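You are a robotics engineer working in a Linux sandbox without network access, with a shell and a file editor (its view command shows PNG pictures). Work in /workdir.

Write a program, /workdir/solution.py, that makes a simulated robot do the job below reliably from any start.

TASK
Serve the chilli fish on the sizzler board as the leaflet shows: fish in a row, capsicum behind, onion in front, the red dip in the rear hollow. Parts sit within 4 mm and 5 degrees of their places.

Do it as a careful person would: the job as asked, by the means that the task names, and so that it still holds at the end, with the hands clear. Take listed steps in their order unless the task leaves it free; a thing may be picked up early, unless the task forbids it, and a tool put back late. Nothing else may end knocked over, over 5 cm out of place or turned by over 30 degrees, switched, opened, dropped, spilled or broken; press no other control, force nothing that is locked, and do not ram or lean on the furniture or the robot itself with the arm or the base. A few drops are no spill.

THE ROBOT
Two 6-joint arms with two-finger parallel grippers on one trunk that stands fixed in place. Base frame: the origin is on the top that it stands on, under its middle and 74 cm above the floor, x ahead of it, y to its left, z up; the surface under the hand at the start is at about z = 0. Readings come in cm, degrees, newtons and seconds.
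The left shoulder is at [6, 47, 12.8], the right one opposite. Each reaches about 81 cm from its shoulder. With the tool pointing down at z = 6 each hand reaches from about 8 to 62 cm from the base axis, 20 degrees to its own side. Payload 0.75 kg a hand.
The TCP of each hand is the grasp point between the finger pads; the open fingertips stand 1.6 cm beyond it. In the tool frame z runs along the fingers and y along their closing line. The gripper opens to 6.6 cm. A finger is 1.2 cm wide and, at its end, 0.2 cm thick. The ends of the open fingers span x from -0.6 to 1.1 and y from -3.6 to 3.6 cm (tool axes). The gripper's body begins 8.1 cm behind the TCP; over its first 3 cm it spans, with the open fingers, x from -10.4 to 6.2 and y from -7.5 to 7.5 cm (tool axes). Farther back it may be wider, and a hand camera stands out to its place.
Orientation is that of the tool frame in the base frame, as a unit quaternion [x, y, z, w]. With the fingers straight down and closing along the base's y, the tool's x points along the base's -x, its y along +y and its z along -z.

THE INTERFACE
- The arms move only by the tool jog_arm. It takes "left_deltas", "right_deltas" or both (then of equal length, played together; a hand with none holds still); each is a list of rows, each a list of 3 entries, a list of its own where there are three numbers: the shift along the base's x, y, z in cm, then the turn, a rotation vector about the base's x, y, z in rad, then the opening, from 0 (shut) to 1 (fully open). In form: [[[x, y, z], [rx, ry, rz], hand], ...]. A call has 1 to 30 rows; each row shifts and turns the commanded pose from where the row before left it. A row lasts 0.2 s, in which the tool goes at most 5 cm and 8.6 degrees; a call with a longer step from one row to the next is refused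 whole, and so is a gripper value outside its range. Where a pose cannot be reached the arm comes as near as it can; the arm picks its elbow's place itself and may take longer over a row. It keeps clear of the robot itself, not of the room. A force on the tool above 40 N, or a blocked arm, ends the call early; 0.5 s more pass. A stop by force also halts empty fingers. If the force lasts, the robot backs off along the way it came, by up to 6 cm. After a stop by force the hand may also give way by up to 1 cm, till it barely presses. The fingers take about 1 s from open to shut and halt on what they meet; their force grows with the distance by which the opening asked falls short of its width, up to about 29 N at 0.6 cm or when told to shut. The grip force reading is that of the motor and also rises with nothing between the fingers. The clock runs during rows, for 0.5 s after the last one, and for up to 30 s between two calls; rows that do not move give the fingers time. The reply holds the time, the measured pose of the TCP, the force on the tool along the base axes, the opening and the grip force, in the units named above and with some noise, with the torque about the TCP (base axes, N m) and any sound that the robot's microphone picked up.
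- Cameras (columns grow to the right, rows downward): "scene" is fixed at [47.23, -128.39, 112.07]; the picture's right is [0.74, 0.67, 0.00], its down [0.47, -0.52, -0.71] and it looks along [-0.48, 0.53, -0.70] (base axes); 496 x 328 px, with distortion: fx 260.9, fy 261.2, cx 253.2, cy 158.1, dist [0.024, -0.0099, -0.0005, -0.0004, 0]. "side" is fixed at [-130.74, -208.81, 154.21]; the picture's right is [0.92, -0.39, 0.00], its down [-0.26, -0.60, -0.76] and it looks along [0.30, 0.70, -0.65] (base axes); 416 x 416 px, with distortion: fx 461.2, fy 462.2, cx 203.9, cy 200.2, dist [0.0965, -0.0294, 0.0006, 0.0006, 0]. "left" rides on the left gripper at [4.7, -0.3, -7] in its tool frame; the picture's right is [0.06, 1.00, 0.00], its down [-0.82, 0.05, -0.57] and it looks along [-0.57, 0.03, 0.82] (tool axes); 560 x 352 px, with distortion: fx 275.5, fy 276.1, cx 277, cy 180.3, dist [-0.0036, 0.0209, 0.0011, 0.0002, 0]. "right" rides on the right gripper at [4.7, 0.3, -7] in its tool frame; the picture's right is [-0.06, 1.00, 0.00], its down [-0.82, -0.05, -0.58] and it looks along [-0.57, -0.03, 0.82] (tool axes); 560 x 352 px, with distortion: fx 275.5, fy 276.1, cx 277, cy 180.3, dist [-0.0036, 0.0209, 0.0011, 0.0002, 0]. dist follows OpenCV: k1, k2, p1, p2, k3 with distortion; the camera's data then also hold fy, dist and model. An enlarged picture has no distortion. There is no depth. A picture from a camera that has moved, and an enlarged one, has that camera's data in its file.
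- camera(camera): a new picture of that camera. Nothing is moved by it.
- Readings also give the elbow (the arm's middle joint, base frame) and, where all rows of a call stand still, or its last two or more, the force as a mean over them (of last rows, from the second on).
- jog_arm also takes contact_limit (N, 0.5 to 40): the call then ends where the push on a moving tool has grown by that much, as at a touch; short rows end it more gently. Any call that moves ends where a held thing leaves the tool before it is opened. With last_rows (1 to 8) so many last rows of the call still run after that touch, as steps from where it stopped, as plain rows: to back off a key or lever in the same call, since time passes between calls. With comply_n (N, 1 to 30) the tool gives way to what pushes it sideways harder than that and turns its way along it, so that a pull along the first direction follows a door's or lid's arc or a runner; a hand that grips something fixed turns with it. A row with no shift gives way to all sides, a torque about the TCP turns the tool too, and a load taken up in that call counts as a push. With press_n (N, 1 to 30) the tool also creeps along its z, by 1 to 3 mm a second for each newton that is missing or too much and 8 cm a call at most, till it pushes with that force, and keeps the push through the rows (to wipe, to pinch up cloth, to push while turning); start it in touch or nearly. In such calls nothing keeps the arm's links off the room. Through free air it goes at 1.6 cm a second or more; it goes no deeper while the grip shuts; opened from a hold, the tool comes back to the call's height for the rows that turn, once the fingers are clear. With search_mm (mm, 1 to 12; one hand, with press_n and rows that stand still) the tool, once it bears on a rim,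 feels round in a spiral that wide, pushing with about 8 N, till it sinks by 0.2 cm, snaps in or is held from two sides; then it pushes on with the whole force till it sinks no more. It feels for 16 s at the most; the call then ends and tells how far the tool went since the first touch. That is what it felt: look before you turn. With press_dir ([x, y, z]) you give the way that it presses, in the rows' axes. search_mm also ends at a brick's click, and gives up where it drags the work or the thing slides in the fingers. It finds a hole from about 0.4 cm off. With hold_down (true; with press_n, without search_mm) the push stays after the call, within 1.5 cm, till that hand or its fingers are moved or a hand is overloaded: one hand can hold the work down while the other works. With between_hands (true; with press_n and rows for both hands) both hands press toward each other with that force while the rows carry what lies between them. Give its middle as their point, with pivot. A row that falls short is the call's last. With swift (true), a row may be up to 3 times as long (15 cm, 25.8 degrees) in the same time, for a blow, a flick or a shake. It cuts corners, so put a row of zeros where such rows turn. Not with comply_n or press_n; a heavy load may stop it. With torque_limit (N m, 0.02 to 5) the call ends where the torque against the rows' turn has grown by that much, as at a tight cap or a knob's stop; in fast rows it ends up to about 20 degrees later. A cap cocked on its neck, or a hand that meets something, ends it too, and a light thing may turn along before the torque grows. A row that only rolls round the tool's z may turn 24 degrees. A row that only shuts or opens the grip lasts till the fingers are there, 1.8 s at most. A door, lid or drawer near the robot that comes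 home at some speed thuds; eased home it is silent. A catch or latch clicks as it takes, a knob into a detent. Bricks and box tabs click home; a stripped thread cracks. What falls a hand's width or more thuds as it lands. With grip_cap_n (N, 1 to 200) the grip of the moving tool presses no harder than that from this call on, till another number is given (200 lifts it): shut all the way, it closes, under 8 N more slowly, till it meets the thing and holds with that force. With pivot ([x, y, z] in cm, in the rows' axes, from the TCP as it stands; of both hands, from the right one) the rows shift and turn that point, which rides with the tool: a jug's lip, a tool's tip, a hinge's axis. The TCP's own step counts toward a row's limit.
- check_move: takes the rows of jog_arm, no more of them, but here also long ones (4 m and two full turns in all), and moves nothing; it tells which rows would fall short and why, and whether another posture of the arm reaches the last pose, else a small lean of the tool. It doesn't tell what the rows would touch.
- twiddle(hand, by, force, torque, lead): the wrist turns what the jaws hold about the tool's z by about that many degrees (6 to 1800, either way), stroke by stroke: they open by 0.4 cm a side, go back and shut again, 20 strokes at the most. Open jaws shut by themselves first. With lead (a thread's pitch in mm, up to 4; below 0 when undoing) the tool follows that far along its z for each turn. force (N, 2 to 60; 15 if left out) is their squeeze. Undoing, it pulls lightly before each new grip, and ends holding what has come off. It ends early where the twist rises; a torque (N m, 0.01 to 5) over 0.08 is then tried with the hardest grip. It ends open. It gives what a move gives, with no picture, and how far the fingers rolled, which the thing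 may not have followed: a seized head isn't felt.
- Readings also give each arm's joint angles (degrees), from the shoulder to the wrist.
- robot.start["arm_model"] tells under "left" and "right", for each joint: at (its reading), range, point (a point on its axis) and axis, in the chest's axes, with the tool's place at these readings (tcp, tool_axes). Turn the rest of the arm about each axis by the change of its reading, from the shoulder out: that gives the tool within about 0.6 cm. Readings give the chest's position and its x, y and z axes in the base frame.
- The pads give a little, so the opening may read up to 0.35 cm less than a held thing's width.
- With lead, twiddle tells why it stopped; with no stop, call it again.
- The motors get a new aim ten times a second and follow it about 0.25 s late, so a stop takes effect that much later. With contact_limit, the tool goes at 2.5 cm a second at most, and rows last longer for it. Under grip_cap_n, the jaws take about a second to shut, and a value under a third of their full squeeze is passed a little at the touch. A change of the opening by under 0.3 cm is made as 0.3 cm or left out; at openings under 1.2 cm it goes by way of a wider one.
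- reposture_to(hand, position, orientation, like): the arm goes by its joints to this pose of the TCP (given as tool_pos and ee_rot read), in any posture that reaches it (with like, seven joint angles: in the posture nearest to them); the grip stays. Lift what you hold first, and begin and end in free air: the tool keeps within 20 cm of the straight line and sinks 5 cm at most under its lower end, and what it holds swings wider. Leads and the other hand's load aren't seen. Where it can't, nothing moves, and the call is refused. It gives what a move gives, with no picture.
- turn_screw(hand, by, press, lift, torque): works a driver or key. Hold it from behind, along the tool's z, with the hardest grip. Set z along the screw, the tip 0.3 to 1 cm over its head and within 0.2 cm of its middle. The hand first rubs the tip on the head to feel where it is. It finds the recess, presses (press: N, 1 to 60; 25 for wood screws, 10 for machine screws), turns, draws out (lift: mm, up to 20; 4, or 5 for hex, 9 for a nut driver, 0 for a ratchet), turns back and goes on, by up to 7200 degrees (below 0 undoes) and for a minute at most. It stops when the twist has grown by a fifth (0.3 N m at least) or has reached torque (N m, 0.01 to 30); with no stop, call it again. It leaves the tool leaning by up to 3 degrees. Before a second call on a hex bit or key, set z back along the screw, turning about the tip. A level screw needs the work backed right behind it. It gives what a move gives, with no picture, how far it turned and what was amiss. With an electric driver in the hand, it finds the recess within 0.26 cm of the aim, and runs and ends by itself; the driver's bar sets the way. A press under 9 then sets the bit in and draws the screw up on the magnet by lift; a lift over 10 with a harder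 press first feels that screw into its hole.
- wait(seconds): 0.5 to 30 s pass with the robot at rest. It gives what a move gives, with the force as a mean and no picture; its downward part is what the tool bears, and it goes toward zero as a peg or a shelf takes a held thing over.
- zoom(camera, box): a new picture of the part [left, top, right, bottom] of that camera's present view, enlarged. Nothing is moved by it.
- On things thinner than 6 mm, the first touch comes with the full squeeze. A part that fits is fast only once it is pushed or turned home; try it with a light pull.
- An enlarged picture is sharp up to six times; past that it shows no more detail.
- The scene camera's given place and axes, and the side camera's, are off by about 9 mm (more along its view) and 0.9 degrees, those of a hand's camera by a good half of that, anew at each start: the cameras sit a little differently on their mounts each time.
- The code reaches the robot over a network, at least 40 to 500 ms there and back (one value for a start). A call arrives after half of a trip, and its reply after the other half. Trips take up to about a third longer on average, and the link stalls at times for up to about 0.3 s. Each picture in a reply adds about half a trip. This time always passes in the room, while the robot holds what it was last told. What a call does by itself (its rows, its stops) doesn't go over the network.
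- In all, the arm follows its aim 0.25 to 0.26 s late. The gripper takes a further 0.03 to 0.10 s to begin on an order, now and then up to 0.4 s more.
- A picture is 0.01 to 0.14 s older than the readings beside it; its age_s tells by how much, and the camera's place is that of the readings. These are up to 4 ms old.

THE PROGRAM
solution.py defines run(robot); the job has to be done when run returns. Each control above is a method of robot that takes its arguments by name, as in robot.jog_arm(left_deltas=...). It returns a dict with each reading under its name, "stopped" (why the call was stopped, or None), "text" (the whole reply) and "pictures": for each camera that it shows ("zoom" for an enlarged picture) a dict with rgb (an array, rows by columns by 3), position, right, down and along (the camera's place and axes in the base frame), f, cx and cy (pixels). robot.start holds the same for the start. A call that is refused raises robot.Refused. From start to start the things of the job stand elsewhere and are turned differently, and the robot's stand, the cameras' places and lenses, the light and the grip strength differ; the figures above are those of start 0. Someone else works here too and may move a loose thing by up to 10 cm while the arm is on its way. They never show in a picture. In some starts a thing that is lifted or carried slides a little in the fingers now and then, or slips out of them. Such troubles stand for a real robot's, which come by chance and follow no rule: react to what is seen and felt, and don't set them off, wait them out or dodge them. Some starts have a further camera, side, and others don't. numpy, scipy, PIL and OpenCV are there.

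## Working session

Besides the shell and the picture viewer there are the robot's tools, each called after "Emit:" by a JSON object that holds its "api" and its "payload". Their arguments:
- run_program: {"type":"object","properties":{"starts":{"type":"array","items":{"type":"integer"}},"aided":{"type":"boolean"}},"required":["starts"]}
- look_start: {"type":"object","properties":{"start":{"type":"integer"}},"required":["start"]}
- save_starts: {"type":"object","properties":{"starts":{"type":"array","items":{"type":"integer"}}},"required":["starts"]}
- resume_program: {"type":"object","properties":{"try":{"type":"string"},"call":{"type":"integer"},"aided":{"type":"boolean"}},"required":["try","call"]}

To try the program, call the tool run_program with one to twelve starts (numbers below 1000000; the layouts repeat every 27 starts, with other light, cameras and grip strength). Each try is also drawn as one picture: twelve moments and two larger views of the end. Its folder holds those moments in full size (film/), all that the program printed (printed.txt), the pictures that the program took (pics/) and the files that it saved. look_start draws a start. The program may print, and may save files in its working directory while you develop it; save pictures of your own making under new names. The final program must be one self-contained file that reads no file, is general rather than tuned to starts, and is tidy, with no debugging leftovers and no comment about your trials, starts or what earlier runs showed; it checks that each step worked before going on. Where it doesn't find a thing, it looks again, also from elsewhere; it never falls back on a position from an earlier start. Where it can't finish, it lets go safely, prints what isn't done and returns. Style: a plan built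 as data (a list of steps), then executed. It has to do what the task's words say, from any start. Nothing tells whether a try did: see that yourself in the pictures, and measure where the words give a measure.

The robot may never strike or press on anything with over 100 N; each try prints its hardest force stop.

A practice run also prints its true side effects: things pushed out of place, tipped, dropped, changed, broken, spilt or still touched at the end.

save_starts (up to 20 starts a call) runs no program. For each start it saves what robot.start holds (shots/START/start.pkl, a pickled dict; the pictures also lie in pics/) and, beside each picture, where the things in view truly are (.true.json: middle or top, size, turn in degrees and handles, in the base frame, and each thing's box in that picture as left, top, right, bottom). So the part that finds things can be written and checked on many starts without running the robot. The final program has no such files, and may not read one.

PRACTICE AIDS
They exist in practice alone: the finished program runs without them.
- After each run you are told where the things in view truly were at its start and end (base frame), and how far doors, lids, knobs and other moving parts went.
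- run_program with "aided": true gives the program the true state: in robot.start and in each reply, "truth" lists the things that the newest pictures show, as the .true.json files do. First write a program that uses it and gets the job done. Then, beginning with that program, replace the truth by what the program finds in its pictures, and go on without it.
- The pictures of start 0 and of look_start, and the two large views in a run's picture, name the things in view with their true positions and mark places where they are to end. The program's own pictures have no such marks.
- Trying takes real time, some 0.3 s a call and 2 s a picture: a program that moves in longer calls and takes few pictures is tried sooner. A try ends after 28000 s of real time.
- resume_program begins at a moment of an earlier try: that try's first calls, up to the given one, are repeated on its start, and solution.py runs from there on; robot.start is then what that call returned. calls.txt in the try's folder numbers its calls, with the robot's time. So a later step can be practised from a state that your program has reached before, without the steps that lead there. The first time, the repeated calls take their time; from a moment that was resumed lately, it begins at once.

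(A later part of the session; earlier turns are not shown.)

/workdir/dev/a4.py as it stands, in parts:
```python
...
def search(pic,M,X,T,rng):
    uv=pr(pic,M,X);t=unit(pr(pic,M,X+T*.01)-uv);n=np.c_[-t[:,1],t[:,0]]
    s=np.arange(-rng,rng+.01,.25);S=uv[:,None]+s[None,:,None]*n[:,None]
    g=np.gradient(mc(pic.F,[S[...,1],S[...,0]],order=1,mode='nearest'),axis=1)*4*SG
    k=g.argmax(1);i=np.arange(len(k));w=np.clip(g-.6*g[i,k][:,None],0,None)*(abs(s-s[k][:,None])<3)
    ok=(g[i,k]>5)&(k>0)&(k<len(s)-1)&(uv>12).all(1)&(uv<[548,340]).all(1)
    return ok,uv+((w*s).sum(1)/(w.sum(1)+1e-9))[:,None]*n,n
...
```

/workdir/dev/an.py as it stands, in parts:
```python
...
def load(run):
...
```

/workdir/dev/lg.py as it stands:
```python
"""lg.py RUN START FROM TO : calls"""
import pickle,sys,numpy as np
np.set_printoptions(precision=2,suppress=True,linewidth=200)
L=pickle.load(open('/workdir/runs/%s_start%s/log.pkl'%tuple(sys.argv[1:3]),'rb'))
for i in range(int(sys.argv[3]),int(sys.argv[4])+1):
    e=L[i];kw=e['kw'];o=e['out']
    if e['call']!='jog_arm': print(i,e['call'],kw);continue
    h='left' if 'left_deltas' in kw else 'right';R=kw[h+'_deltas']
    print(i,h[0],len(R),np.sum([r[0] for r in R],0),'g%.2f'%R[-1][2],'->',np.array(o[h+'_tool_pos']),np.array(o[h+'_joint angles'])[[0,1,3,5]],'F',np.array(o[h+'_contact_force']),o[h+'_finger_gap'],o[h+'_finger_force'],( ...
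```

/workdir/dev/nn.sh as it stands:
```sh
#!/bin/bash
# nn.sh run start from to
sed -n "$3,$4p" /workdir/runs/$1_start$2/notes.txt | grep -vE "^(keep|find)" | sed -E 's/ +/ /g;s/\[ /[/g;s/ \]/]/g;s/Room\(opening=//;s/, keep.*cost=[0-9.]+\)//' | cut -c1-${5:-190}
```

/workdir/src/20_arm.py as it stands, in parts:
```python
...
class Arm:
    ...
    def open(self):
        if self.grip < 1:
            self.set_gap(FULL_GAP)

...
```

View /workdir/runs/023_start63/film.png

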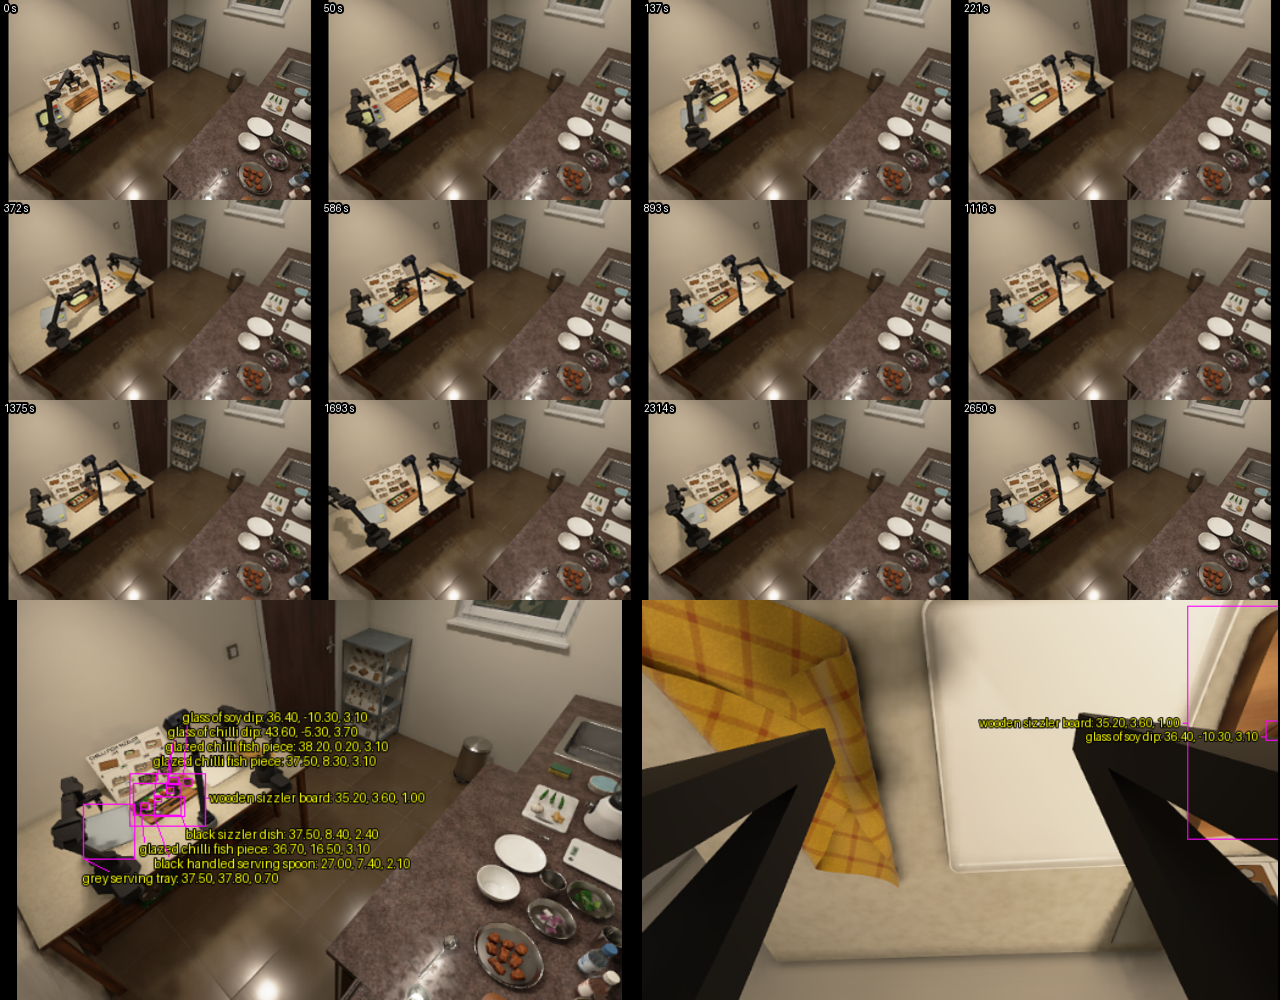

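```bash
cd /workdir && cat > dev/tr.py <<'EOF'
import sys,pickle,numpy as np
log=pickle.load(open('/workdir/runs/%s_start%s/log.pkl'%tuple(sys.argv[1:3]),'rb'));last=[]
for i,e in enumerate(log):
    for t in e['out'].get('truth') or []:
        if sys.argv[3] in t['name']:
            c=np.r_[t['centre'],t['tilt']/10]
            if not any(np.abs(c-l).max()<0.35 for l in last):
                print(i,e['call'],e['out'].get('t'),t['centre'],t['yaw'],t['tilt']);last=(last+[c])[-int((sys.argv+[1])[4]):]
EOF
python3 dev/tr.py 023 63 "chilli dip"; python3 dev/tr.py 023 63 "grey"; grep -nE "SURVEY|LEG|TROUBLE|chilli dip" runs/023_start63/notes.txt | head -50 | cut -c1-200
```

```text
0 start 0.0 [46.0, 31.8, 2.1] -101.0 0
67 jog_arm 115.3 [43.5, -4.9, 3.7] -63.0 180
78 jog_arm 132.3 [43.5, -5.3, 3.7] -63.0 180
8 jog_arm 10.8 [37.9, 41.5, 0.7] -101.0 0
67 jog_arm 115.3 [37.5, 37.8, 0.7] -109.0 0
15:keep chilli dip []
16:find chilli dip 0.81 [46.4 31.6] 0.89
38:SURVEY, missing []
42:LEG left [0.   6.75 1.3 ] 0.70 tip 0.69 lean 9 cost 7.7 [39.03 45.01] -> [37.56  8.38  1.4 ] -85 tilt 0
71:keep chilli dip [0.]
94:keep chilli dip [0.]
104:SURVEY, missing ['chilli dip']
108:LEG left [ 0.   -6.75  1.3 ] 0.70 tip 0.59 lean 0 cost 6.2 [37.76  8.35] -> [37.48  8.26  1.4 ] -85 tilt 0
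126:LEG right [0.   0.35 1.3 ] 4.55 tip 0.40 lean 0 cost 10.9 [ 34.11 -23.41] -> [28.41 -6.29  2.  ] 64 tilt 0
153:LEG left [0.   0.35 1.3 ] 4.55 tip 0.50 lean 10 cost 5.8 [28.37 -6.32] -> [36.78 16.47  1.9 ] 5 tilt 0
182:LEG right [0.   0.35 1.3 ] 4.55 tip 0.40 lean 0 cost 10.9 [ 34.42 -29.95] -> [28.41 -6.29  2.  ] 64 tilt 0
209:LEG left [0.   0.35 1.3 ] 4.55 tip 0.50 lean 10 cost 5.9 [28.45 -6.3 ] -> [37.14 12.38  1.9 ] 5 tilt 0
238:LEG right [0.   0.35 1.3 ] 4.55 tip 0.70 lean 29 cost 7.9 [ 27.03 -29.67] -> [37.5  8.3  1.9] 5 tilt 0
261:LEG right [0.   0.35 1.3 ] 4.55 tip 0.61 lean 20 cost 6.6 [ 38.54 -37.19] -> [37.86  4.21  1.9 ] 5 tilt 0
284:LEG right [0.  0.  1.3] 4.55 tip 0.50 lean 10 cost 6.2 [ 27.68 -21.11] -> [38.22  0.13  1.9 ] 5 tilt 0
287:TROUBLE fish the fish is not where it was
291:keep chilli dip []
309:keep chilli dip []
323:SURVEY, missing ['chilli dip']
327:LEG right [0.   0.35 1.3 ] 4.55 tip 0.50 lean 10 cost 5.7 [ 28.9  -29.47] -> [38.3   0.15  1.9 ] 4 tilt 0
351:LEG left [0.   0.35 1.3 ] 4.55 tip 0.50 lean 10 cost 5.7 [38.37  0.33] -> [38.3   0.15  1.9 ] 4 tilt 0
374:LEG right [0.  0.  1.4] 2.45 tip 0.50 lean 0 cost 11.0 [ 42.01 -21.35] -> [28.41 -6.28  2.  ] 64 tilt 0
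401:LEG left [0.   0.35 0.8 ] 3.65 tip 0.35 lean 10 cost 6.0 [28.57 -6.04] -> [41.3  13.16  1.9 ] -85 tilt 0
430:LEG right [0.  0.  1.4] 2.45 tip 1.40 lean 29 cost 10.5 [ 30.54 -36.51] -> [42.07  4.19  1.9 ] -85 tilt 0
458:LEG left [0.   0.35 1.3 ] 4.55 tip 0.40 lean 0 cost 5.0 [37.77  8.51] -> [37.6   8.32  1.9 ] 4 tilt 0
481:LEG right [0.  0.  1.4] 2.45 tip 0.50 lean 0 cost 11.1 [ 42.12 -30.14] -> [28.41 -6.28  2.  ] 34 tilt 0
505:LEG left [0.   0.35 0.8 ] 3.65 tip 0.35 lean -10 cost 6.0 [28.54 -6.06] -> [33.13 12.46  1.9 ] -85 tilt 0
534:LEG right [0.   0.35 0.8 ] 3.65 tip 0.35 lean 10 cost 6.5 [ 47.23 -29.79] -> [33.9   3.49  1.9 ] -85 tilt 0
554:LEG left [0.   0.35 0.8 ] 3.65 tip 0.35 lean 10 cost 7.4 [34.21  3.54] -> [33.9   3.49  1.9 ] -85 tilt 0
577:LEG left [0.  0.  3.3] 5.60 tip 2.50 lean 29 cost 7.9 [36.07 29.11] -> [ 36.28 -10.22   1.4 ] 139 tilt 0
604:TROUBLE chilli dip no chilli dip is to be seen
609:keep chilli dip []
620:keep chilli dip []
628:SURVEY, missing ['chilli dip']
629:TROUBLE chilli dip no chilli dip is to be seen
634:keep chilli dip []
647:keep chilli dip []
656:SURVEY, missing ['chilli dip']
657:TROUBLE chilli dip no chilli dip is to be seen
662:keep chilli dip []
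673:keep chilli dip []
682:SURVEY, missing ['chilli dip']
683:TROUBLE chilli dip no chilli dip is to be seen
688:keep chilli dip []
701:keep chilli dip []
710:SURVEY, missing ['chilli dip']
711:TROUBLE chilli dip no chilli dip is to be seen
716:keep chilli dip []
728:keep chilli dip []
737:SURVEY, missing ['chilli dip']
```

```bash
cd /workdir && dev/nn.sh 023 63 1 72 220; python3 dev/lg.py 023 63 48 80 | cut -c1-220; python3 dev/tr.py 023 63 "dish"|head; python3 dev/tr.py 023 63 "soy"|head -5;  python3 dev/tr.py 023 63 "lime"|head -5
```

```text
ROUND
mount left 1.00
mount right 0.99
board [35.37 3.69] -85.09 [1. 1. 1. 1. 0. 0. 0.57 0.6 1.02 1. 0. 0. 1. 1. 0.96 0.69 0.95 0.98 0.98 0.99 0.93 0.96 1. 0.97] [1.67 -0.07 -0.14 -3.75 -0.97 1.5] [-0.04 -0.07 -0.22 -0.25 0.99 0.69]
SURVEY, missing []
 align tray 0.99 79 0.07 [0.21 0.02 0.06 0.04 -0.44 -0.37]
 measure dish 0.99 99 0.03 [39.03 45.01 0.36] -11.4 TRUE-est [0.46 -0.11 0.04] yaw -0.6 tilt 0 pic 53
CHECK dish 0 36.66 73.6 t=84 far
LEG left [0. 6.75 1.3] 0.70 tip 0.69 lean 9 cost 7.7 [39.03 45.01] -> [37.56 8.38 1.4] -85 tilt 0
 home dish 0.99 57 0.09 [39.07 44.7 0.43] -11.7 TRUE-est [0.42 0.2 -0.03] yaw -0.3 tilt 0 pic 56
 home dish 0.98 44 0.09 [38.91 45.03 0.47] -11.6 TRUE-est [0.58 -0.13 -0.07] yaw -0.4 tilt 0 pic 60
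 home dish 0.98 37 0.10 [39.04 45.03 0.43] -11.7 TRUE-est [0.45 -0.13 -0.03] yaw -0.4 tilt 0 pic 62
 at 0.45 [0.09 0.03 0.11 0. -0. 0.] [0.2 0. 1.4]
 shut 0.38 0.70 26.70
 feel 0.81 22 0.10 [0.03 0.11 -0.04 -1.09 0.65 1.06] tilt 1.7 gap 0.46 TRUE-est [0.38 -0.23 -1.49] yaw -0.4 tilt 12 pic 66
 feel 0.98 24 0.10 [-0.3 -0.02 -0.53 0.11 -3.84 -0.22] tilt 3.9 gap 0.37 TRUE-est [0.37 0.17 0.16] yaw 1.7 tilt 5 pic 68
 align board 0.73 16 0.20 [-0.08 -0.05 0.02 -0.05 0.15 -0.03]
 put [0.02 -0.1 -0.96 -0.2 0.01 0.76] 0.91
 feel 1.00 25 0.10 [-0.33 -0.04 -0.52 0.35 -7.57 0.27] tilt 7.7 gap 0.42 TRUE-est [0.38 0.17 0.23] yaw 0.9 tilt 9 pic 70
 align board 0.94 20 0.19 [-0.01 0.01 0.01 -0.02 0.02 -0.05]
 put [-0.02 0.07 -1.75 -0.08 0.03 -0.05] 1.76
 feel 0.99 24 0.10 [-0.34 -0.05 -0.52 0.68 -10.1 0.79] tilt 10.7 gap 0.46 TRUE-est [0.27 0.2 0.21] yaw 0.6 tilt 11 pic 73
 align board 0.90 29 0.17 [0.07 0.03 0.01 -0.03 0.02 -0.16]
 put [0.11 0.1 -2.99 0.24 0.4 -0.51] 2.30
 rub [0.06 -0.06 -0.74 0.31 0.14 -0.28] [1.3 -1.3 -2.2]
 rub [0.23 -0.03 -0.28 0.24 0.04 -0.29] [7.3 -3.9 -1.]
 rub [0.09 0.1 -0.13 -0.16 -0.75 0.16] [-8.1 5.2 -0.9]
 set [0.01 0.05 -0.05 -0.19 -0.26 0.07] [4.9 -4.8 -1.6] drop 0.25
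48 l 10 [-12.24   8.66  11.17] g1.00 -> [22.52 21.63 25.02] [ 57.5 -16.3 103.5  84.1] F [ 1.4 -2.1  1. ] 6.6 0.0 
49 camera {'camera': 'left'}
50 l 6 [ -5.91   5.64 -12.4 ] g1.00 -> [16.27 27.6  13.01] [ 66.4 -33.5 140.5  59.2] F [ 1.4 -1.9  0.6] 6.6 0.0 
51 camera {'camera': 'left'}
52 l 16 [22.47 15.74  6.72] g1.00 -> [38.18 43.27 19.8 ] [ 14.2  -5.9 103.5  84. ] F [-3.4  0.7 -0.9] 6.6 0.0 
53 camera {'camera': 'left'}
54 l 30 [ 0.48  6.17 -7.03] g1.00 -> [39.25 49.43 13.23] [-8.3  8.7 99.4 88.6] F [ 0.8 -0.5  2. ] 6.6 0.1 
55 l 21 [ 0.73  4.57 -3.57] g1.00 -> [39.73 54.01  8.52] [-25.2   5.2 115.5  64.6] F [ 3.3  1.  -0.4] 6.6 0.1 
56 camera {'camera': 'left'}
57 l 3 [0 0 0] g0.24 -> [39.69 54.01  8.52] [-25.4   4.9 116.   64.2] F [ 0.2  0.8 -1.6] 1.55 0.0 
58 l 7 [ 0.57 -1.98 -4.91] g0.24 -> [40.55 52.24  4.86] [-21.9   9.  118.7  56.7] F [-0.3  1.2  1.5] 1.55 0.0 
59 l 5 [-0.11  0.11  0.37] g0.24 -> [40.42 52.17  4.69] [-22.    9.1 119.1  56.5] F [ 1.1 -0.4  0.4] 1.55 0.1 
60 camera {'camera': 'left'}
61 l 7 [-0.42 -0.55 -2.06] g0.24 -> [40.03 51.77  3.02] [-21.4  10.4 121.2  53.3] F [1.4 1.4 0.9] 1.55 0.0 
62 camera {'camera': 'left'}
63 l 5 [ 0.08 -0.06 -0.04] g0.24 -> [40.03 51.68  2.87] [-21.3  10.6 121.3  53.1] F [0.2 0.  1.4] 1.55 0.0 
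64 l 3 [0 0 0] g0.00 -> [40.04 51.68  2.82] [-21.3  10.6 121.4  52.9] F [1.1 2.3 5.9] 0.38 26.7 
65 l 9 [0.3  0.01 7.35] g0.00 -> [39.75 51.51  8.31] [-21.2   4.3 117.3  63.1] F [ 0.1 -1.  -7.8] 0.46 27.1 
66 camera {'camera': 'left'}
67 l 19 [  4.42 -42.15  -3.74] g0.00 -> [44.79  9.83  5.26] [35.4 47.6 52.3 88.4] F [-6.7  4.4 -5.5] 0.37 26.9 
68 camera {'camera': 'left'}
69 l 5 [ 0.2  -0.19  3.39] g0.00 -> [44.86  9.69  6.05] [35.4 47.7 50.7 89.7] F [ 0.   0.7 -7.2] 0.42 27.2 
70 camera {'camera': 'left'}
71 l 6 [-0.03  0.15  0.9 ] g0.00 -> [44.75  9.75  6.62] [35.4 47.4 50.2 90.8] F [ 0.8  0.  -7.3] 0.46 27.3 
72 l 5 [0.07 0.03 0.34] g0.00 -> [44.81  9.7   7.3 ] [35.4 46.7 50.2 90.7] F [ 5.4 -3.6 -6.7] 0.46 27.0 
73 camera {'camera': 'left'}
74 l 6 [-0.03  0.21 -2.42] g0.00 -> [44.83  9.84  7.47] [35.3 47.  49.2 92. ] F [-4.5  4.8 -5.6] 0.47 26.8 
75 l 5 [ 0.12 -0.06 -0.16] g0.00 -> [44.94  9.77  7.25] [35.3 47.6 48.7 92. ] F [-5.9  4.5 -5.6] 0.47 27.1 
76 l 14 [-0.2   0.12 -2.99] g0.00 -> [44.87  9.84  5.05] [35.2 47.8 52.5 87.9] F [ 1.3 -1.3 -2.2] 0.35 27.3 
77 l 6 [-0.25 -0.31  1.31] g0.00 -> [44.7   9.8   4.59] [35.4 47.8 53.4 87.1] F [ 7.3 -3.9 -1. ] 0.35 26.9 
78 l 6 [ 0.7   0.17 -1.64] g0.00 -> [44.84  9.68  4.45] [35.3 49.4 50.7 89.1] F [-8.1  5.2 -0.9] 0.35 27.0 
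79 l 5 [0.17 0.04 2.12] g0.00 -> [44.91  9.73  4.36] [35.4 49.  51.6 88.1] F [ 4.9 -4.8 -1.6] 0.35 26.8 
80 l 3 [0 0 0] g0.24 -> [45.16  9.8   4.75] [35.2 48.3 52.  87.5] F [ 6.6 -5.2 -0.2] 1.55 0.0 
0 start 0.0 [38.6, 45.0, 1.4] -11.0 0
65 jog_arm 110.5 [38.4, 44.8, 5.5] -10.0 12
67 jog_arm 115.3 [37.6, 8.5, 3.1] -84.0 5
70 camera None [37.8, 8.3, 3.5] -84.0 9
72 jog_arm 121.2 [37.8, 8.3, 4.4] -84.0 11
76 jog_arm 128.5 [37.7, 8.5, 3.0] -84.0 4
78 jog_arm 132.3 [37.6, 8.4, 2.6] -85.0 2
0 start 0.0 [37.2, 33.6, 2.1] -101.0 0
67 jog_arm 115.3 [35.8, 29.0, 2.1] -95.0 0
729 jog_arm 1328.9 [35.8, 29.2, 4.2] -95.0 0
731 jog_arm 1335.9 [36.2, 1.3, 6.6] 85.0 1
732 jog_arm 1339.1 [36.3, -10.1, 4.2] 18.0 1
0 start 0.0 [28.1, 35.3, 1.5] -101.0 0
67 jog_arm 115.3 [26.9, 33.1, 1.5] -109.0 0
1384 jog_arm 2555.8 [26.8, 33.2, 2.9] -108.0 0
1386 jog_arm 2557.1 [26.8, 33.1, 3.4] -108.0 0
1387 jog_arm 2563.9 [28.8, 2.8, 5.5] 71.0 1
```

```bash
cd /workdir && cat > dev/y1.py <<'EOF'
import glob,re,collections,numpy as np
D=collections.defaultdict(list)
for run in sorted(glob.glob('/workdir/runs/01[7-9]_start*')+glob.glob('/workdir/runs/02*_start*')):
    kind=None;n=0
    for l in open(run+'/notes.txt'):
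        if l.startswith('CHECK'): kind=re.match(r'CHECK (\D+) ',l)[1]
        if l.startswith('LEG'): n=0;cur=[];D[kind].append((run[-12:],cur))
        m=re.search(r'feel (\S+) (\S+) .* tilt (\S+) gap .*TRUE-est \[(.*)\] yaw (\S+) tilt (\d+) pic (\d+)',l)
        if m: cur.append((float(m[1]),int(m[2]),float(m[3]),int(m[6]),float(m[4].split()[2]),int(m[7])))
for k,v in D.items():
    t=np.array([max(c[3] for c in cur) for r,cur in v if cur]);print(k,len(t),np.percentile(t,[50,90,99,100]))
for r,cur in D['dish']:
    if cur and max(c[3] for c in cur)>3: print(r,' '.join('%.2f/%d:%.0f~%d'%c[:4] for c in cur),cur[0][5])
for r,cur in D['spoon']:
    if cur and max(c[3] for c in cur)>6: print('spoon',r,' '.join('%.2f/%d:%.0f~%d'%c[:4] for c in cur),cur[0][5])
EOF
python3 dev/y1.py; cat dev/sm.py | head -30
```

```text
"""sm.py PREFIX start:idx ... [-c colour]"""
from show import *
a=sys.argv[2:];col=None;cols=None;sc=1
if '-c' in a: i=a.index('-c');col=a[i+1];del a[i:i+2]
if '-n' in a: i=a.index('-n');cols=int(a[i+1]);del a[i:i+2]
I=[];c={}
for x in a:
    n,ids=x.split(':');run=glob.glob('runs/%s_start%s'%(sys.argv[1],n))[0]
    if n not in c: c={n:views_of(run)}
    log,arms,F=c[n]
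    for i in map(int,ids.split(',')):
        if any(f['i']==i for f in F): I.append(overlay(log,arms,F,i,1,col))
        else: I.append(img(mkview(log[i],arms)))
cols=cols or (2 if len(I)<5 else 3);grid(I,cols,sc=min(1,1400/560/cols))Traceback (most recent call last):
  File "/workdir/dev/y1.py", line 9, in <module>
    if m: cur.append((float(m[1]),int(m[2]),float(m[3]),int(m[6]),float(m[4].split()[2]),int(m[7])))
                                  ~~~^^^^^^
ValueError: invalid literal for int() with base 10: '0.97'
```

```bash
cd /workdir && sed -i 's/01\[7-9\]_start/01[9]_start/; s/int(m\[2\])/float(m[2])/' dev/y1.py && python3 dev/y1.py; python3 dev/sm.py 023 63:62,66,68,70
```

```text
dish 82 [ 8.   23.   26.38 28.  ]
fish 439 [  1.    12.8   86.62 168.  ]
capsicum 178 [  1.     2.   105.18 171.  ]
onion 182 [ 1.    1.   14.14 49.  ]
soy dip 49 [1.   2.   4.52 5.  ]
chilli dip 64 [1.   1.7  4.37 5.  ]
spoon 68 [ 1.    2.   13.63 21.  ]
lime 53 [1. 2. 5. 5.]
/019_start10 3.00/0:10~10 1.00/1:10~10 1.00/1:10~10 1.00/1:10~11 65
s/019_start2 1.00/0:5~5 1.00/1:5~5 1.00/1:6~5 1.00/1:6~5 67
s/019_start2 1.00/0:5~5 1.00/0:5~5 1.00/0:6~6 1.00/0:6~6 131
/019_start21 1.00/0:5~5 1.00/0:5~4 1.00/0:5~4 1.00/0:6~5 69
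/019_start21 1.00/0:6~6 1.00/0:5~5 1.00/0:6~6 1.00/0:6~6 132
/019_start26 4.00/0:17~18 1.00/0:18~18 1.00/0:18~18 1.00/1:18~18 66
/019_start26 3.00/0:4~18 1.00/0:4~14 1.00/0:4~13 1.00/0:3~4 131
s/019_start4 1.00/0:5~5 1.00/1:5~4 1.00/1:5~5 1.00/1:6~5 95
s/019_start9 4.00/0:16~16 1.00/0:16~16 1.00/1:17~16 1.00/1:17~16 66
/020_start33 1.00/26:25~25 1.00/23:27~26 64
/020_start33 0.83/39:13~23 0.94/31:21~20 0.96/26:23~22 0.96/23:26~24 119
/020_start33 1.00/21:28~26 158
/020_start34 0.99/30:17~17 1.00/29:16~16 1.00/29:17~17 1.00/29:17~17 66
/020_start34 0.76/28:6~17 0.83/23:2~17 0.85/24:2~17 0.79/17:8~11 126
/020_start34 0.84/38:13~23 0.79/37:11~21 0.87/36:11~21 0.80/34:16~16 186
/020_start34 0.87/37:12~23 0.86/35:10~20 0.96/33:19~19 1.00/24:21~21 223
/020_start35 0.99/26:5~5 1.00/26:5~5 1.00/26:6~5 1.00/26:6~5 62
/020_start35 0.85/29:15~24 120
/020_start36 0.99/27:6~6 1.00/27:5~5 1.00/27:5~4 1.00/27:5~5 66
/020_start38 0.97/38:5~5 1.00/37:8~7 1.00/37:8~7 1.00/37:9~8 68
/020_start39 0.87/24:18~19 0.95/23:19~20 0.95/23:20~20 1.03/22:20~20 67
/020_start43 1.00/23:20~19 1.00/22:20~19 0.96/24:20~20 1.00/22:21~20 64
/020_start44 0.98/34:6~6 0.98/34:6~5 0.96/34:6~6 0.96/34:6~6 65
/020_start45 0.99/36:7~6 0.99/36:7~7 0.99/36:8~9 1.00/35:8~9 67
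/020_start45 0.99/36:4~5 0.99/36:4~5 0.99/36:4~5 0.99/36:4~5 171
/020_start51 0.90/18:6~6 0.90/18:5~5 0.90/18:6~6 0.90/18:6~6 65
/021_start30 0.99/22:5~5 0.99/22:5~5 1.00/22:5~5 1.00/22:5~5 67
/021_start30 0.65/23:5~13 0.77/22:6~13 0.76/22:6~13 0.64/16:12~9 974
/021_start30 0.57/23:4~23 0.58/25:3~18 0.64/31:6~17 0.92/20:12~7 1009
/021_start32 0.99/23:5~5 1.00/23:5~5 1.00/23:5~5 1.00/23:5~5 67
/021_start32 0.94/32:13~23 126
/021_start40 0.84/21:21~21 0.84/19:20~20 0.89/20:20~20 0.88/18:20~20 61
/021_start41 1.00/26:14~14 1.00/25:17~17 1.00/24:18~18 1.00/24:18~18 64
/021_start41 1.00/31:14~14 1.00/31:13~13 1.00/31:13~13 1.00/31:13~13 128
/021_start42 1.00/32:5~5 1.00/32:5~5 1.00/32:6~6 1.00/32:6~5 66
/021_start42 0.99/34:6~6 0.99/35:8~8 0.99/35:8~7 0.99/35:8~8 130
/021_start46 0.96/32:5~5 0.99/31:5~5 0.99/31:6~5 0.99/31:5~4 65
/021_start47 0.99/24:6~6 1.00/24:5~4 0.99/24:5~5 0.99/24:6~5 60
/021_start47 0.99/26:5~6 0.99/26:5~6 0.99/26:5~6 0.99/26:5~5 121
/021_start49 0.98/26:5~5 1.00/26:6~6 1.00/26:6~6 1.00/26:6~6 65
/021_start49 0.96/30:6~6 0.99/30:5~5 0.98/30:5~5 0.98/30:5~5 126
/021_start49 0.62/27:2~14 0.74/21:8~13 0.83/22:8~13 0.72/17:12~8 889
/021_start49 0.79/38:13~22 917
/021_start50 0.99/29:5~5 0.99/29:4~4 0.99/29:5~4 0.99/29:5~5 65
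/021_start50 0.57/30:3~14 0.69/26:7~12 0.71/25:8~10 0.80/20:12~4 950
/021_start50 0.71/33:12~22 981
/021_start61 1.00/29:13~13 1.00/30:12~12 0.97/30:13~13 0.97/30:13~14 70
/021_start61 0.77/32:15~24 128
/021_start61 0.96/32:12~14 0.97/30:13~14 0.97/32:13~15 0.97/32:14~15 233
/021_start61 0.51/39:3~28 0.73/27:4~18 0.76/30:3~18 0.93/20:10~6 946
/021_start61 0.64/32:2~19 0.74/28:4~17 0.71/29:3~18 0.82/21:10~6 982
/022_start57 1.03/25:5~5 1.00/26:5~5 1.00/26:6~5 1.00/26:6~5 67
/022_start60 0.96/31:13~13 0.96/31:12~12 0.97/31:12~13 0.97/31:13~13 63
/022_start67 0.99/32:5~5 0.99/32:4~4 0.99/32:5~5 0.99/32:5~5 63
/022_start74 0.99/31:7~9 0.99/31:6~8 0.99/31:7~8 0.99/31:7~9 61
/023_start54 0.96/24:20~20 1.00/24:20~20 1.00/23:20~21 1.00/23:20~20 67
/023_start55 0.99/27:5~5 1.00/27:5~5 1.00/27:6~5 1.00/27:5~5 66
/023_start56 0.97/29:6~8 1.00/30:7~8 1.00/30:7~8 1.00/30:8~9 67
/023_start58 0.96/30:5~5 0.99/29:5~5 1.00/29:6~5 1.00/29:6~5 70
/023_start62 0.98/30:5~5 1.00/30:5~5 1.00/30:5~5 1.00/30:5~5 61
/023_start63 0.81/22:2~12 0.98/24:4~5 1.00/25:8~9 0.99/24:11~11 66
/023_start64 0.99/22:10~10 1.00/22:12~11 1.00/22:11~11 1.00/22:11~11 66
/023_start68 0.96/27:5~7 0.99/27:6~7 0.96/27:6~8 0.99/27:6~8 65
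/023_start75 0.76/26:21~21 0.98/26:20~20 0.88/26:23~22 0.84/25:22~21 70
/023_start76 0.91/22:22~23 0.95/20:22~22 0.95/20:22~23 0.95/20:22~23 64
/023_start79 0.99/23:12~12 65
/023_start79 0.99/28:13~13 1.00/28:13~13 1.00/28:13~13 1.00/28:13~13 111
/023_start80 1.00/28:4~5 1.00/28:6~6 1.00/28:5~5 1.00/28:6~5 67
spoon /020_start33 0.85/17:0~0 0.87/18:1~10 0.86/18:1~10 0.81/17:1~9 1685
spoon /020_start36 0.74/15:35~16 0.77/16:36~21 0.81/18:43~21 0.86/18:43~21 790
```

View /workdir/pics/m.png

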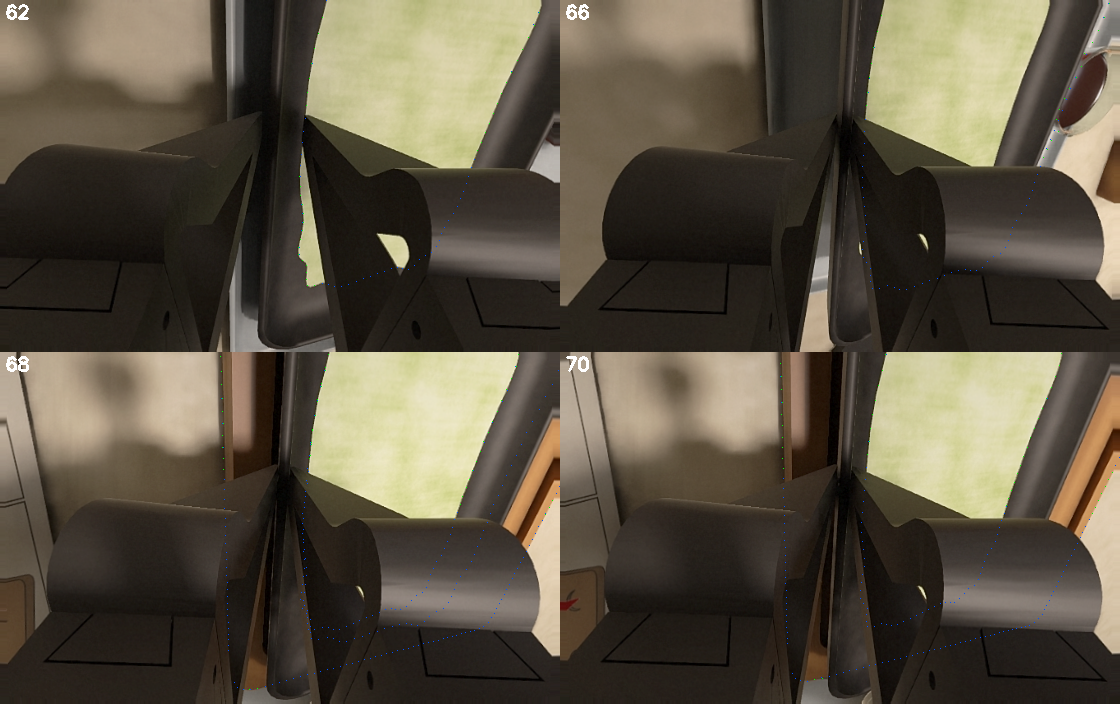

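```bash
cd /workdir && grep -n "CHECK soy dip 0" runs/023_start56/notes.txt | head -1; dev/nn.sh 023 56 555 760 200 | grep -vE "align dish 0.00" | awk '/CHECK soy dip 0/{p=1} p' | grep -E "CHECK|measure|align|LEG|set|ROUND" | cut -c1-150
```

```text
588:CHECK soy dip 0 43.81 102.9 t=1439 far
CHECK soy dip 0 43.81 102.9 t=1439 far
LEG left [0. 0. 3.3] 5.60 tip 2.41 lean 20 cost 6.5 [39.53 37.23] -> [34.91 -6.34 1.4] 146 tilt 0
 align dish 0.34 7 0.13 [0.15 0.12 0.04 0.09 -0.07 -0.]
 align board 1.02 27 0.15 [-0.07 -0.06 0.02 -0.19 0.05 -0.19]
 align dish 0.34 7 0.13 [0.21 0.2 0.06 0.15 -0.11 -0.02]
 align board 0.99 26 0.15 [0.01 0.02 -0. -0.09 0.01 -0.06]
 align dish 0.24 6 0.13 [0.18 0.19 0.06 0.13 -0.11 0.02]
 align board 1.03 24 0.16 [-0.01 -0.02 0. -0.1 0.04 -0.03]
 set [-0.11 -0.19 -0.15 -0.06 0.28 -0.31] [1.1 -1.1 3.7] drop 0.00
 align dish 0.44 10 0.13 [0.2 0.15 0.05 0.14 -0.13 -0.02]
 align board 0.99 56 0.13 [0.05 -0.04 -0.01 -0.08 0. 0.02]
 measure soy dip 1.00 51 0.01 [34.93 -6.26 1.42] 146.6 TRUE-est [-0.3 -0.01 -0.02] yaw -103.0 tilt 0 pic 770
 align dish 0.97 24 0.08 [0.09 0.33 0.05 0.13 0.01 -0.02]
 align board 0.99 55 0.09 [-0.05 -0.18 0.14 -0.17 0.06 0.03]
 measure soy dip 0.99 51 0.01 [34.78 -6.31 1.33] 146.6 TRUE-est [-0.15 0.05 0.07] yaw -103.0 tilt 0 pic 773
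CHECK soy dip 1 0.09 -120.0 t=1504 (-0.1 -0.3 0.0|0|0)
 align tray 1.00 41 0.06 [0.03 -0.02 -0.04 -0.16 -0.07 -0.07]
 measure chilli dip 1.00 51 0.01 [48.46 36.7 0.44] -13.5 TRUE-est [0.36 -0.16 -0.04] yaw -79.9 tilt 0 pic 775
CHECK chilli dip 0 43.95 79.9 t=1509 far
LEG left [0. 0. 3.3] 5.60 tip 2.50 lean 29 cost 7.9 [48.46 36.7] -> [41.9 -6.75 1.4] 146 tilt 0
 align board 1.01 31 0.07 [0.2 -0.02 0.03 0.07 0.02 -0.09]
 align board 0.97 26 0.07 [-0.02 0.03 0.01 0.04 0.03 -0.06]
 align board 0.98 29 0.07 [-0. 0.02 0.01 0.03 0.04 -0.]
 set [0. -0.06 -0.12 -0.15 -0.23 0.01] [-1.5 3.6 2.6] drop 0.00
 align board 0.97 59 0.07 [0.16 -0.01 0.02 0.13 0.12 0.15]
 measure chilli dip 0.99 51 0.01 [41.77 -6.83 1.39] 146.6 TRUE-est [-0.14 -0.08 0.01] yaw -125.0 tilt 0 pic 806
CHECK chilli dip 1 0.15 -120.0 t=1575 (0.2 -0.3 0.0|0|0)
 align tray 0.97 81 0.07 [0.28 0.02 0.03 0. -0.14 -0.05]
 measure spoon 0.98 50 0.04 [43.97 -37.56 0.36] -178.3 TRUE-est [-0.65 0.04 0.03] yaw -0.1 tilt 0 pic 808
CHECK spoon 0 52.59 -84.9 t=1579 far
LEG right [2.3 0. 0.9] 1.40 tip 0.61 lean -20 cost 8.1 [43.97 -37.56] -> [28.42 12.68 1.4] -93 tilt 0
 align dish 0.69 14 0.13 [0.03 -0.02 0.07 0.05 -0.38 0.01]
 align board 0.73 15 0.30 [-0.26 0.02 0.02 0.02 0.01 0.06]
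 align dish 0.60 12 0.23 [0.27 -0.02 0.04 0.01 -0.05 -0.02]
 align board 0.68 14 0.30 [-0.2 0.01 0.01 0.01 0. 0.04]
 align dish 0.58 12 0.15 [0.21 -0.04 0.03 0.03 -0.03 -0.04]
 align board 0.79 16 0.27 [-0.2 0.03 0.03 0.01 -0. -0.16]
 set [0.01 -0.06 -0.21 -0.31 0.01 0.25] [-0.6 -1.2 0.5] drop 0.05
 align dish 0.99 41 0.08 [0.07 0.05 -0.01 0.04 0.12 -0.11]
 align board 0.97 84 0.06 [-0.11 0.08 0.01 0.09 0.31 -0.14]
 measure spoon 0.84 87 0.03 [28.46 12.41 1.48] -94.6 TRUE-est [0. 0.17 -0.09] yaw -0.8 tilt 0 pic 833
 align dish 1.02 38 0.10 [0.12 -0.07 0.02 -0.07 -0.06 0.01]
 align board 0.98 85 0.09 [-0.06 0.05 -0.01 -0.06 0.19 0.12]
 measure spoon 0.88 87 0.03 [28.33 12.46 1.44] -94.8 TRUE-est [0.12 0.12 -0.05] yaw -0.6 tilt 0 pic 835
 align dish 0.98 23 0.09 [0.12 -0.26 0.04 -0.04 -0.08 -0.18]
 align board 0.97 71 0.11 [-0.09 -0.04 0.1 -0.18 -0.05 0.07]
 measure spoon 0.86 87 0.03 [28.44 12.52 1.42] -94.7 TRUE-est [0.02 0.06 -0.03] yaw -0.7 tilt 0 pic 838
CHECK spoon 1 0.23 -1.3 t=1642 (0.1 0.0 0.0|-2|0)
 align tray 0.97 52 0.09 [0.14 -0.15 -0.01 -0.34 0.09 -0.27]
 measure lime 0.97 49 0.01 [30.19 37.72 0.42] -2.7 TRUE-est [0.43 -0.06 -0.02] yaw -90.7 tilt 0 pic 840
CHECK lime 0 43.71 90.7 t=1646 far
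LEG left [0. 0. 1.9] 4.05 tip 1.20 lean 10 cost 5.7 [30.19 37.72] -> [28.12 -5.93 1.4] 146 tilt 0
 align board 0.99 28 0.10 [-0.02 -0.16 0.01 -0.11 0. -0.19]
 align board 0.99 23 0.10 [0.01 0.02 -0. -0.03 0. -0.04]
 align board 1.00 26 0.10 [-0.01 0.01 0. -0.05 0.02 -0.03]
 set [-0.15 -0.03 -0.11 -0.09 0.38 -0.02] [2.6 -1.6 2.5] drop 0.14
 align dish 0.54 11 0.14 [0.18 0.28 0.06 0.18 -0.13 0.02]
 align board 0.98 69 0.06 [0.03 0.09 -0.01 -0.09 0.13 0.05]
 measure lime 0.97 49 0.01 [28. -6.02 1.61] 146.6 TRUE-est [-0.26 -0.09 -0.21] yaw -90.0 tilt 4 pic 868
CHECK lime 1 0.15 -120.0 t=1707 (0.2 -0.4 -0.1|0|4)
ROUND
 align board 0.99 102 0.05 [0.05 -0.12 0.05 -0.48 0.03 -0.23]
 measure dish 0.97 51 0.04 [38.85 11.82 1.36] -93.2 TRUE-est [0. -0.11 0.04] yaw -0.2 tilt 0 pic 871
CHECK dish 0 0.08 0.2 t=1718 (0.1 0.1 0.0|0|0)
 align dish 0.98 49 0.03 [-0.01 0.09 0.02 -0.05 0.04 0.]
 measure fish 0.87 46 0.01 [39.23 20.03 1.92] -3.1 TRUE-est [0.08 -0.12 -0.05] yaw -0.3 tilt 0 pic 873
CHECK fish 0 0.08 0.2 t=1722 (-0.0 -0.0 0.0|0|0)
 align dish 0.98 41 0.04 [0.05 0.09 -0.01 -0. 0.03 -0.01]
 measure fish 0.87 47 0.01 [38.84 15.93 1.91] -2.8 TRUE-est [0.04 -0.12 -0.03] yaw -0.6 tilt 0 pic 875
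CHECK fish 0 0.22 0.5 t=1724 (0.0 -0.2 0.0|0|0)
 align dish 0.99 34 0.06 [0.06 -0.04 -0.04 -0.03 0.02 -0.07]
 measure fish 0.85 44 0.01 [38.74 11.69 1.9] -3.9 TRUE-est [0.01 -0.08 -0.03] yaw -0.5 tilt 0 pic 877
CHECK fish 0 0.13 -0.6 t=1727 (0.1 -0.1 0.0|-1|0)
 align dish 0.97 26 0.05 [0.01 0.01 -0.02 -0.03 0.04 -0.03]
 measure fish 0.87 47 0.01 [38.55 7.55 1.88] -4.2 TRUE-est [-0.03 -0.03 -0.] yaw -1.2 tilt 0 pic 879
CHECK fish 0 0.16 -0.9 t=1730 (0.1 -0.1 0.0|-2|0)
 align dish 0.97 25 0.03 [0.01 -0.01 -0.02 -0.03 0.01 0.05]
 measure fish 0.86 45 0.01 [38.39 3.55 1.91] -4.4 TRUE-est [0. 0.06 -0.04] yaw -1.0 tilt 0 pic 881
CHECK fish 0 0.07 -1.1 t=1732 (-0.1 0.0 0.0|-2|0)
 align dish 0.97 45 0.04 [-0.04 -0.04 0.06 -0.46 -0.11 -0.2]
 measure capsicum 0.96 38 0.02 [43.17 16.01 1.91] -93.1 TRUE-est [-0.08 -0.13 0.04] yaw -0.3 tilt 0 pic 883
CHECK capsicum 0 0.04 0.2 t=1735 (0.1 -0.1 0.0|0|0)
 align dish 0.96 40 0.04 [0.09 0.05 -0.05 -0.13 -0.07 0.]
 measure capsicum 0.95 38 0.02 [42.58 7.03 1.91] -93.8 TRUE-est [-0.06 -0.05 0.04] yaw -1.5 tilt 0 pic 885
CHECK capsicum 0 0.08 -0.6 t=1738 (-0.0 -0.2 0.0|-2|0)
 align dish 0.96 30 0.05 [0.09 -0.15 0.09 -0.25 0.01 -0.24]
 measure onion 0.97 38 0.02 [34.85 16.44 1.87] -94.1 TRUE-est [0.13 -0.1 0.08] yaw -1.3 tilt 0 pic 887
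CHECK onion 0 0.15 -0.8 t=1740 (0.1 -0.0 0.0|-2|0)
 align dish 0.95 25 0.05 [0.14 -0.03 0.06 0.11 -0.01 -0.29]
 measure onion 0.95 38 0.02 [34.33 7.42 1.88] -93.5 TRUE-est [-0. 0.02 0.07] yaw -0.9 tilt 0 pic 889
CHECK onion 0 0.18 -0.2 t=1743 (0.0 -0.2 0.0|-1|0)
 align dish 0.50 11 0.13 [0.15 0.02 0.02 0.04 -0.05 -0.03]
 align board 0.99 56 0.13 [-0.04 -0.11 0.01 -0.36 0.08 -0.36]
 measure soy dip 1.00 51 0.01 [34.91 -6.26 1.42] 146.6 TRUE-est [-0.28 -0.01 -0.02] yaw -103.0 tilt 0 pic 891
 align dish 0.97 23 0.08 [0.15 0.31 0.03 0.05 0.03 0.06]
 align board 0.99 46 0.09 [-0.04 -0.15 0.14 -0.16 0.05 0.02]
 measure soy dip 1.00 51 0.01 [34.78 -6.31 1.33] 146.6 TRUE-est [-0.15 0.04 0.07] yaw -103.0 tilt 0 pic 894
CHECK soy dip 0 0.10 -120.0 t=1758 (-0.1 -0.3 0.0|0|0)
 align board 0.98 58 0.07 [0.18 -0.01 0.02 0.1 0.1 0.13]
 measure chilli dip 0.99 51 0.01 [41.77 -6.83 1.4] 146.6 TRUE-est [-0.14 -0.08 0.] yaw -125.0 tilt 0 pic 898
CHECK chilli dip 0 0.16 -120.0 t=1770 (0.2 -0.3 0.0|0|0)
 align dish 0.99 42 0.08 [0.05 0.02 -0.01 -0.01 0.1 -0.04]
 align board 0.97 86 0.06 [-0.11 0.11 0.01 0.1 0.27 -0.19]
 measure spoon 0.83 87 0.03 [28.46 12.43 1.48] -94.6 TRUE-est [0. 0.15 -0.09] yaw -0.8 tilt 0 pic 901
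CHECK spoon 0 0.26 -1.2 t=1778 (0.1 0.0 0.0|-2|0)
 align dish 0.91 19 0.11 [0.21 0.16 0.03 0.09 0.05 -0.13]
 align board 0.99 38 0.07 [-0.18 -0.17 0.02 -0.08 0.1 0.01]
 measure lime 0.96 49 0.01 [27.98 -6.01 1.6] 146.6 TRUE-est [-0.25 -0.11 -0.2] yaw -90.0 tilt 4 pic 903
CHECK lime 0 0.16 -120.0 t=1782 (0.2 -0.4 -0.1|0|4)
```

```bash
cd /workdir && python3 - <<'EOF'
import pickle
log=pickle.load(open('runs/023_start56/log.pkl','rb'))
for t in log[903]['out']['truth']: print(t)
EOF
grep -n "BOARD_SHAPE" -B2 -A14 src/40_shapes.py | head -80; python3 dev/sm.py 023 56:868,903,891,894
```

```text
{'name': 'wooden sizzler board', 'centre': [35.6, 7.4, 1.0], 'size': [36.6, 22.0, 2.0], 'yaw': -93.0, 'tilt': 0, 'foot_top_z': [0.0, 2.0]}
{'name': 'black sizzler dish', 'centre': [38.5, 11.7, 2.4], 'size': [26.6, 14.5, 2.0], 'yaw': -93.0, 'tilt': 0, 'foot_top_z': [1.4, 3.4]}
{'name': 'glazed chilli fish piece', 'centre': [38.5, 15.8, 3.1], 'size': [4.6, 3.1, 2.4], 'yaw': -3.0, 'tilt': 0, 'foot_top_z': [1.9, 4.4]}
{'name': 'glazed chilli fish piece', 'centre': [38.2, 7.5, 3.1], 'size': [4.6, 3.1, 2.4], 'yaw': -5.0, 'tilt': 0, 'foot_top_z': [1.9, 4.4]}
{'name': 'glazed chilli fish piece', 'centre': [38.1, 3.6, 3.1], 'size': [4.6, 3.1, 2.4], 'yaw': -5.0, 'tilt': 0, 'foot_top_z': [1.9, 4.4]}
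{'name': 'glazed chilli fish piece', 'centre': [38.9, 19.9, 3.1], 'size': [4.6, 3.1, 2.4], 'yaw': -3.0, 'tilt': 0, 'foot_top_z': [1.9, 4.4]}
{'name': 'glazed chilli fish piece', 'centre': [38.4, 11.6, 3.1], 'size': [4.6, 3.1, 2.4], 'yaw': -4.0, 'tilt': 0, 'foot_top_z': [1.9, 4.4]}
{'name': 'capsicum chunk', 'centre': [42.2, 7.0, 2.8], 'size': [3.8, 2.5, 1.7], 'yaw': -95.0, 'tilt': 0, 'foot_top_z': [1.9, 3.6]}
{'name': 'red onion chunk', 'centre': [34.0, 7.4, 2.8], 'size': [3.8, 2.5, 1.7], 'yaw': -94.0, 'tilt': 0, 'foot_top_z': [1.9, 3.6]}
{'name': 'glass of chilli dip', 'centre': [41.4, -6.9, 3.1], 'size': [5.6, 5.6, 3.4], 'yaw': 22.0, 'tilt': 0, 'foot_top_z': [1.4, 4.8]}
{'name': 'glass of soy dip', 'centre': [34.4, -6.3, 3.1], 'size': [5.6, 5.6, 3.4], 'yaw': 44.0, 'tilt': 0, 'foot_top_z': [1.4, 4.8]}
{'name': 'lime half', 'centre': [27.5, -6.2, 2.5], 'size': [4.0, 4.0, 2.1], 'yaw': 57.0, 'tilt': 4, 'foot_top_z': [1.3, 3.8]}
{'name': 'black handled serving spoon', 'centre': [28.1, 12.5, 2.1], 'size': [18.8, 3.8, 1.4], 'yaw': -95.0, 'tilt': 0, 'foot_top_z': [1.4, 2.8]}
{'name': 'yellow napkin', 'centre': [36.1, -51.0, 0.6], 'corners': [[24.4, -45.2, 0.5], [18.4, -60.4, 0.2], [52.0, -52.6, 0.9], [55.5, -44.3, 0.9]], 'top_z': 2.7, 'own_corners': [[28.6, -50.8, 0.1], [18.4, -60.4, 0.2], [37.1, -44.8, 0.2], [55.5, -44.3, 0.9]], 'lies_open': 0.54}
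{'name': 'white food tray', 'centre': [38.6, -29.8, 0.7], 'size': [24.0, 30.0, 1.3], 'yaw': -88.0, 'tilt': 0, 'foot_top_z': [0.0, 1.3]}
{'name': 'sizzler leaflet', 'centre': [64.1, 8.2, 13.3], 'size': [42.0, 19.3, 26.5], 'yaw': -91.0, 'tilt': 0, 'foot_top_z': [0.0, 26.5]}
203-
204-
205:BOARD_SHAPE = Slab(rounded_box(36.6, 22.0, 1.3), 2.0, "wood")
206-BOWL_SHAPE = Patch(circle(1.0) * [2.7, 1.9] + [-6.7, 0], 1.0, "light")
207-
208-
```

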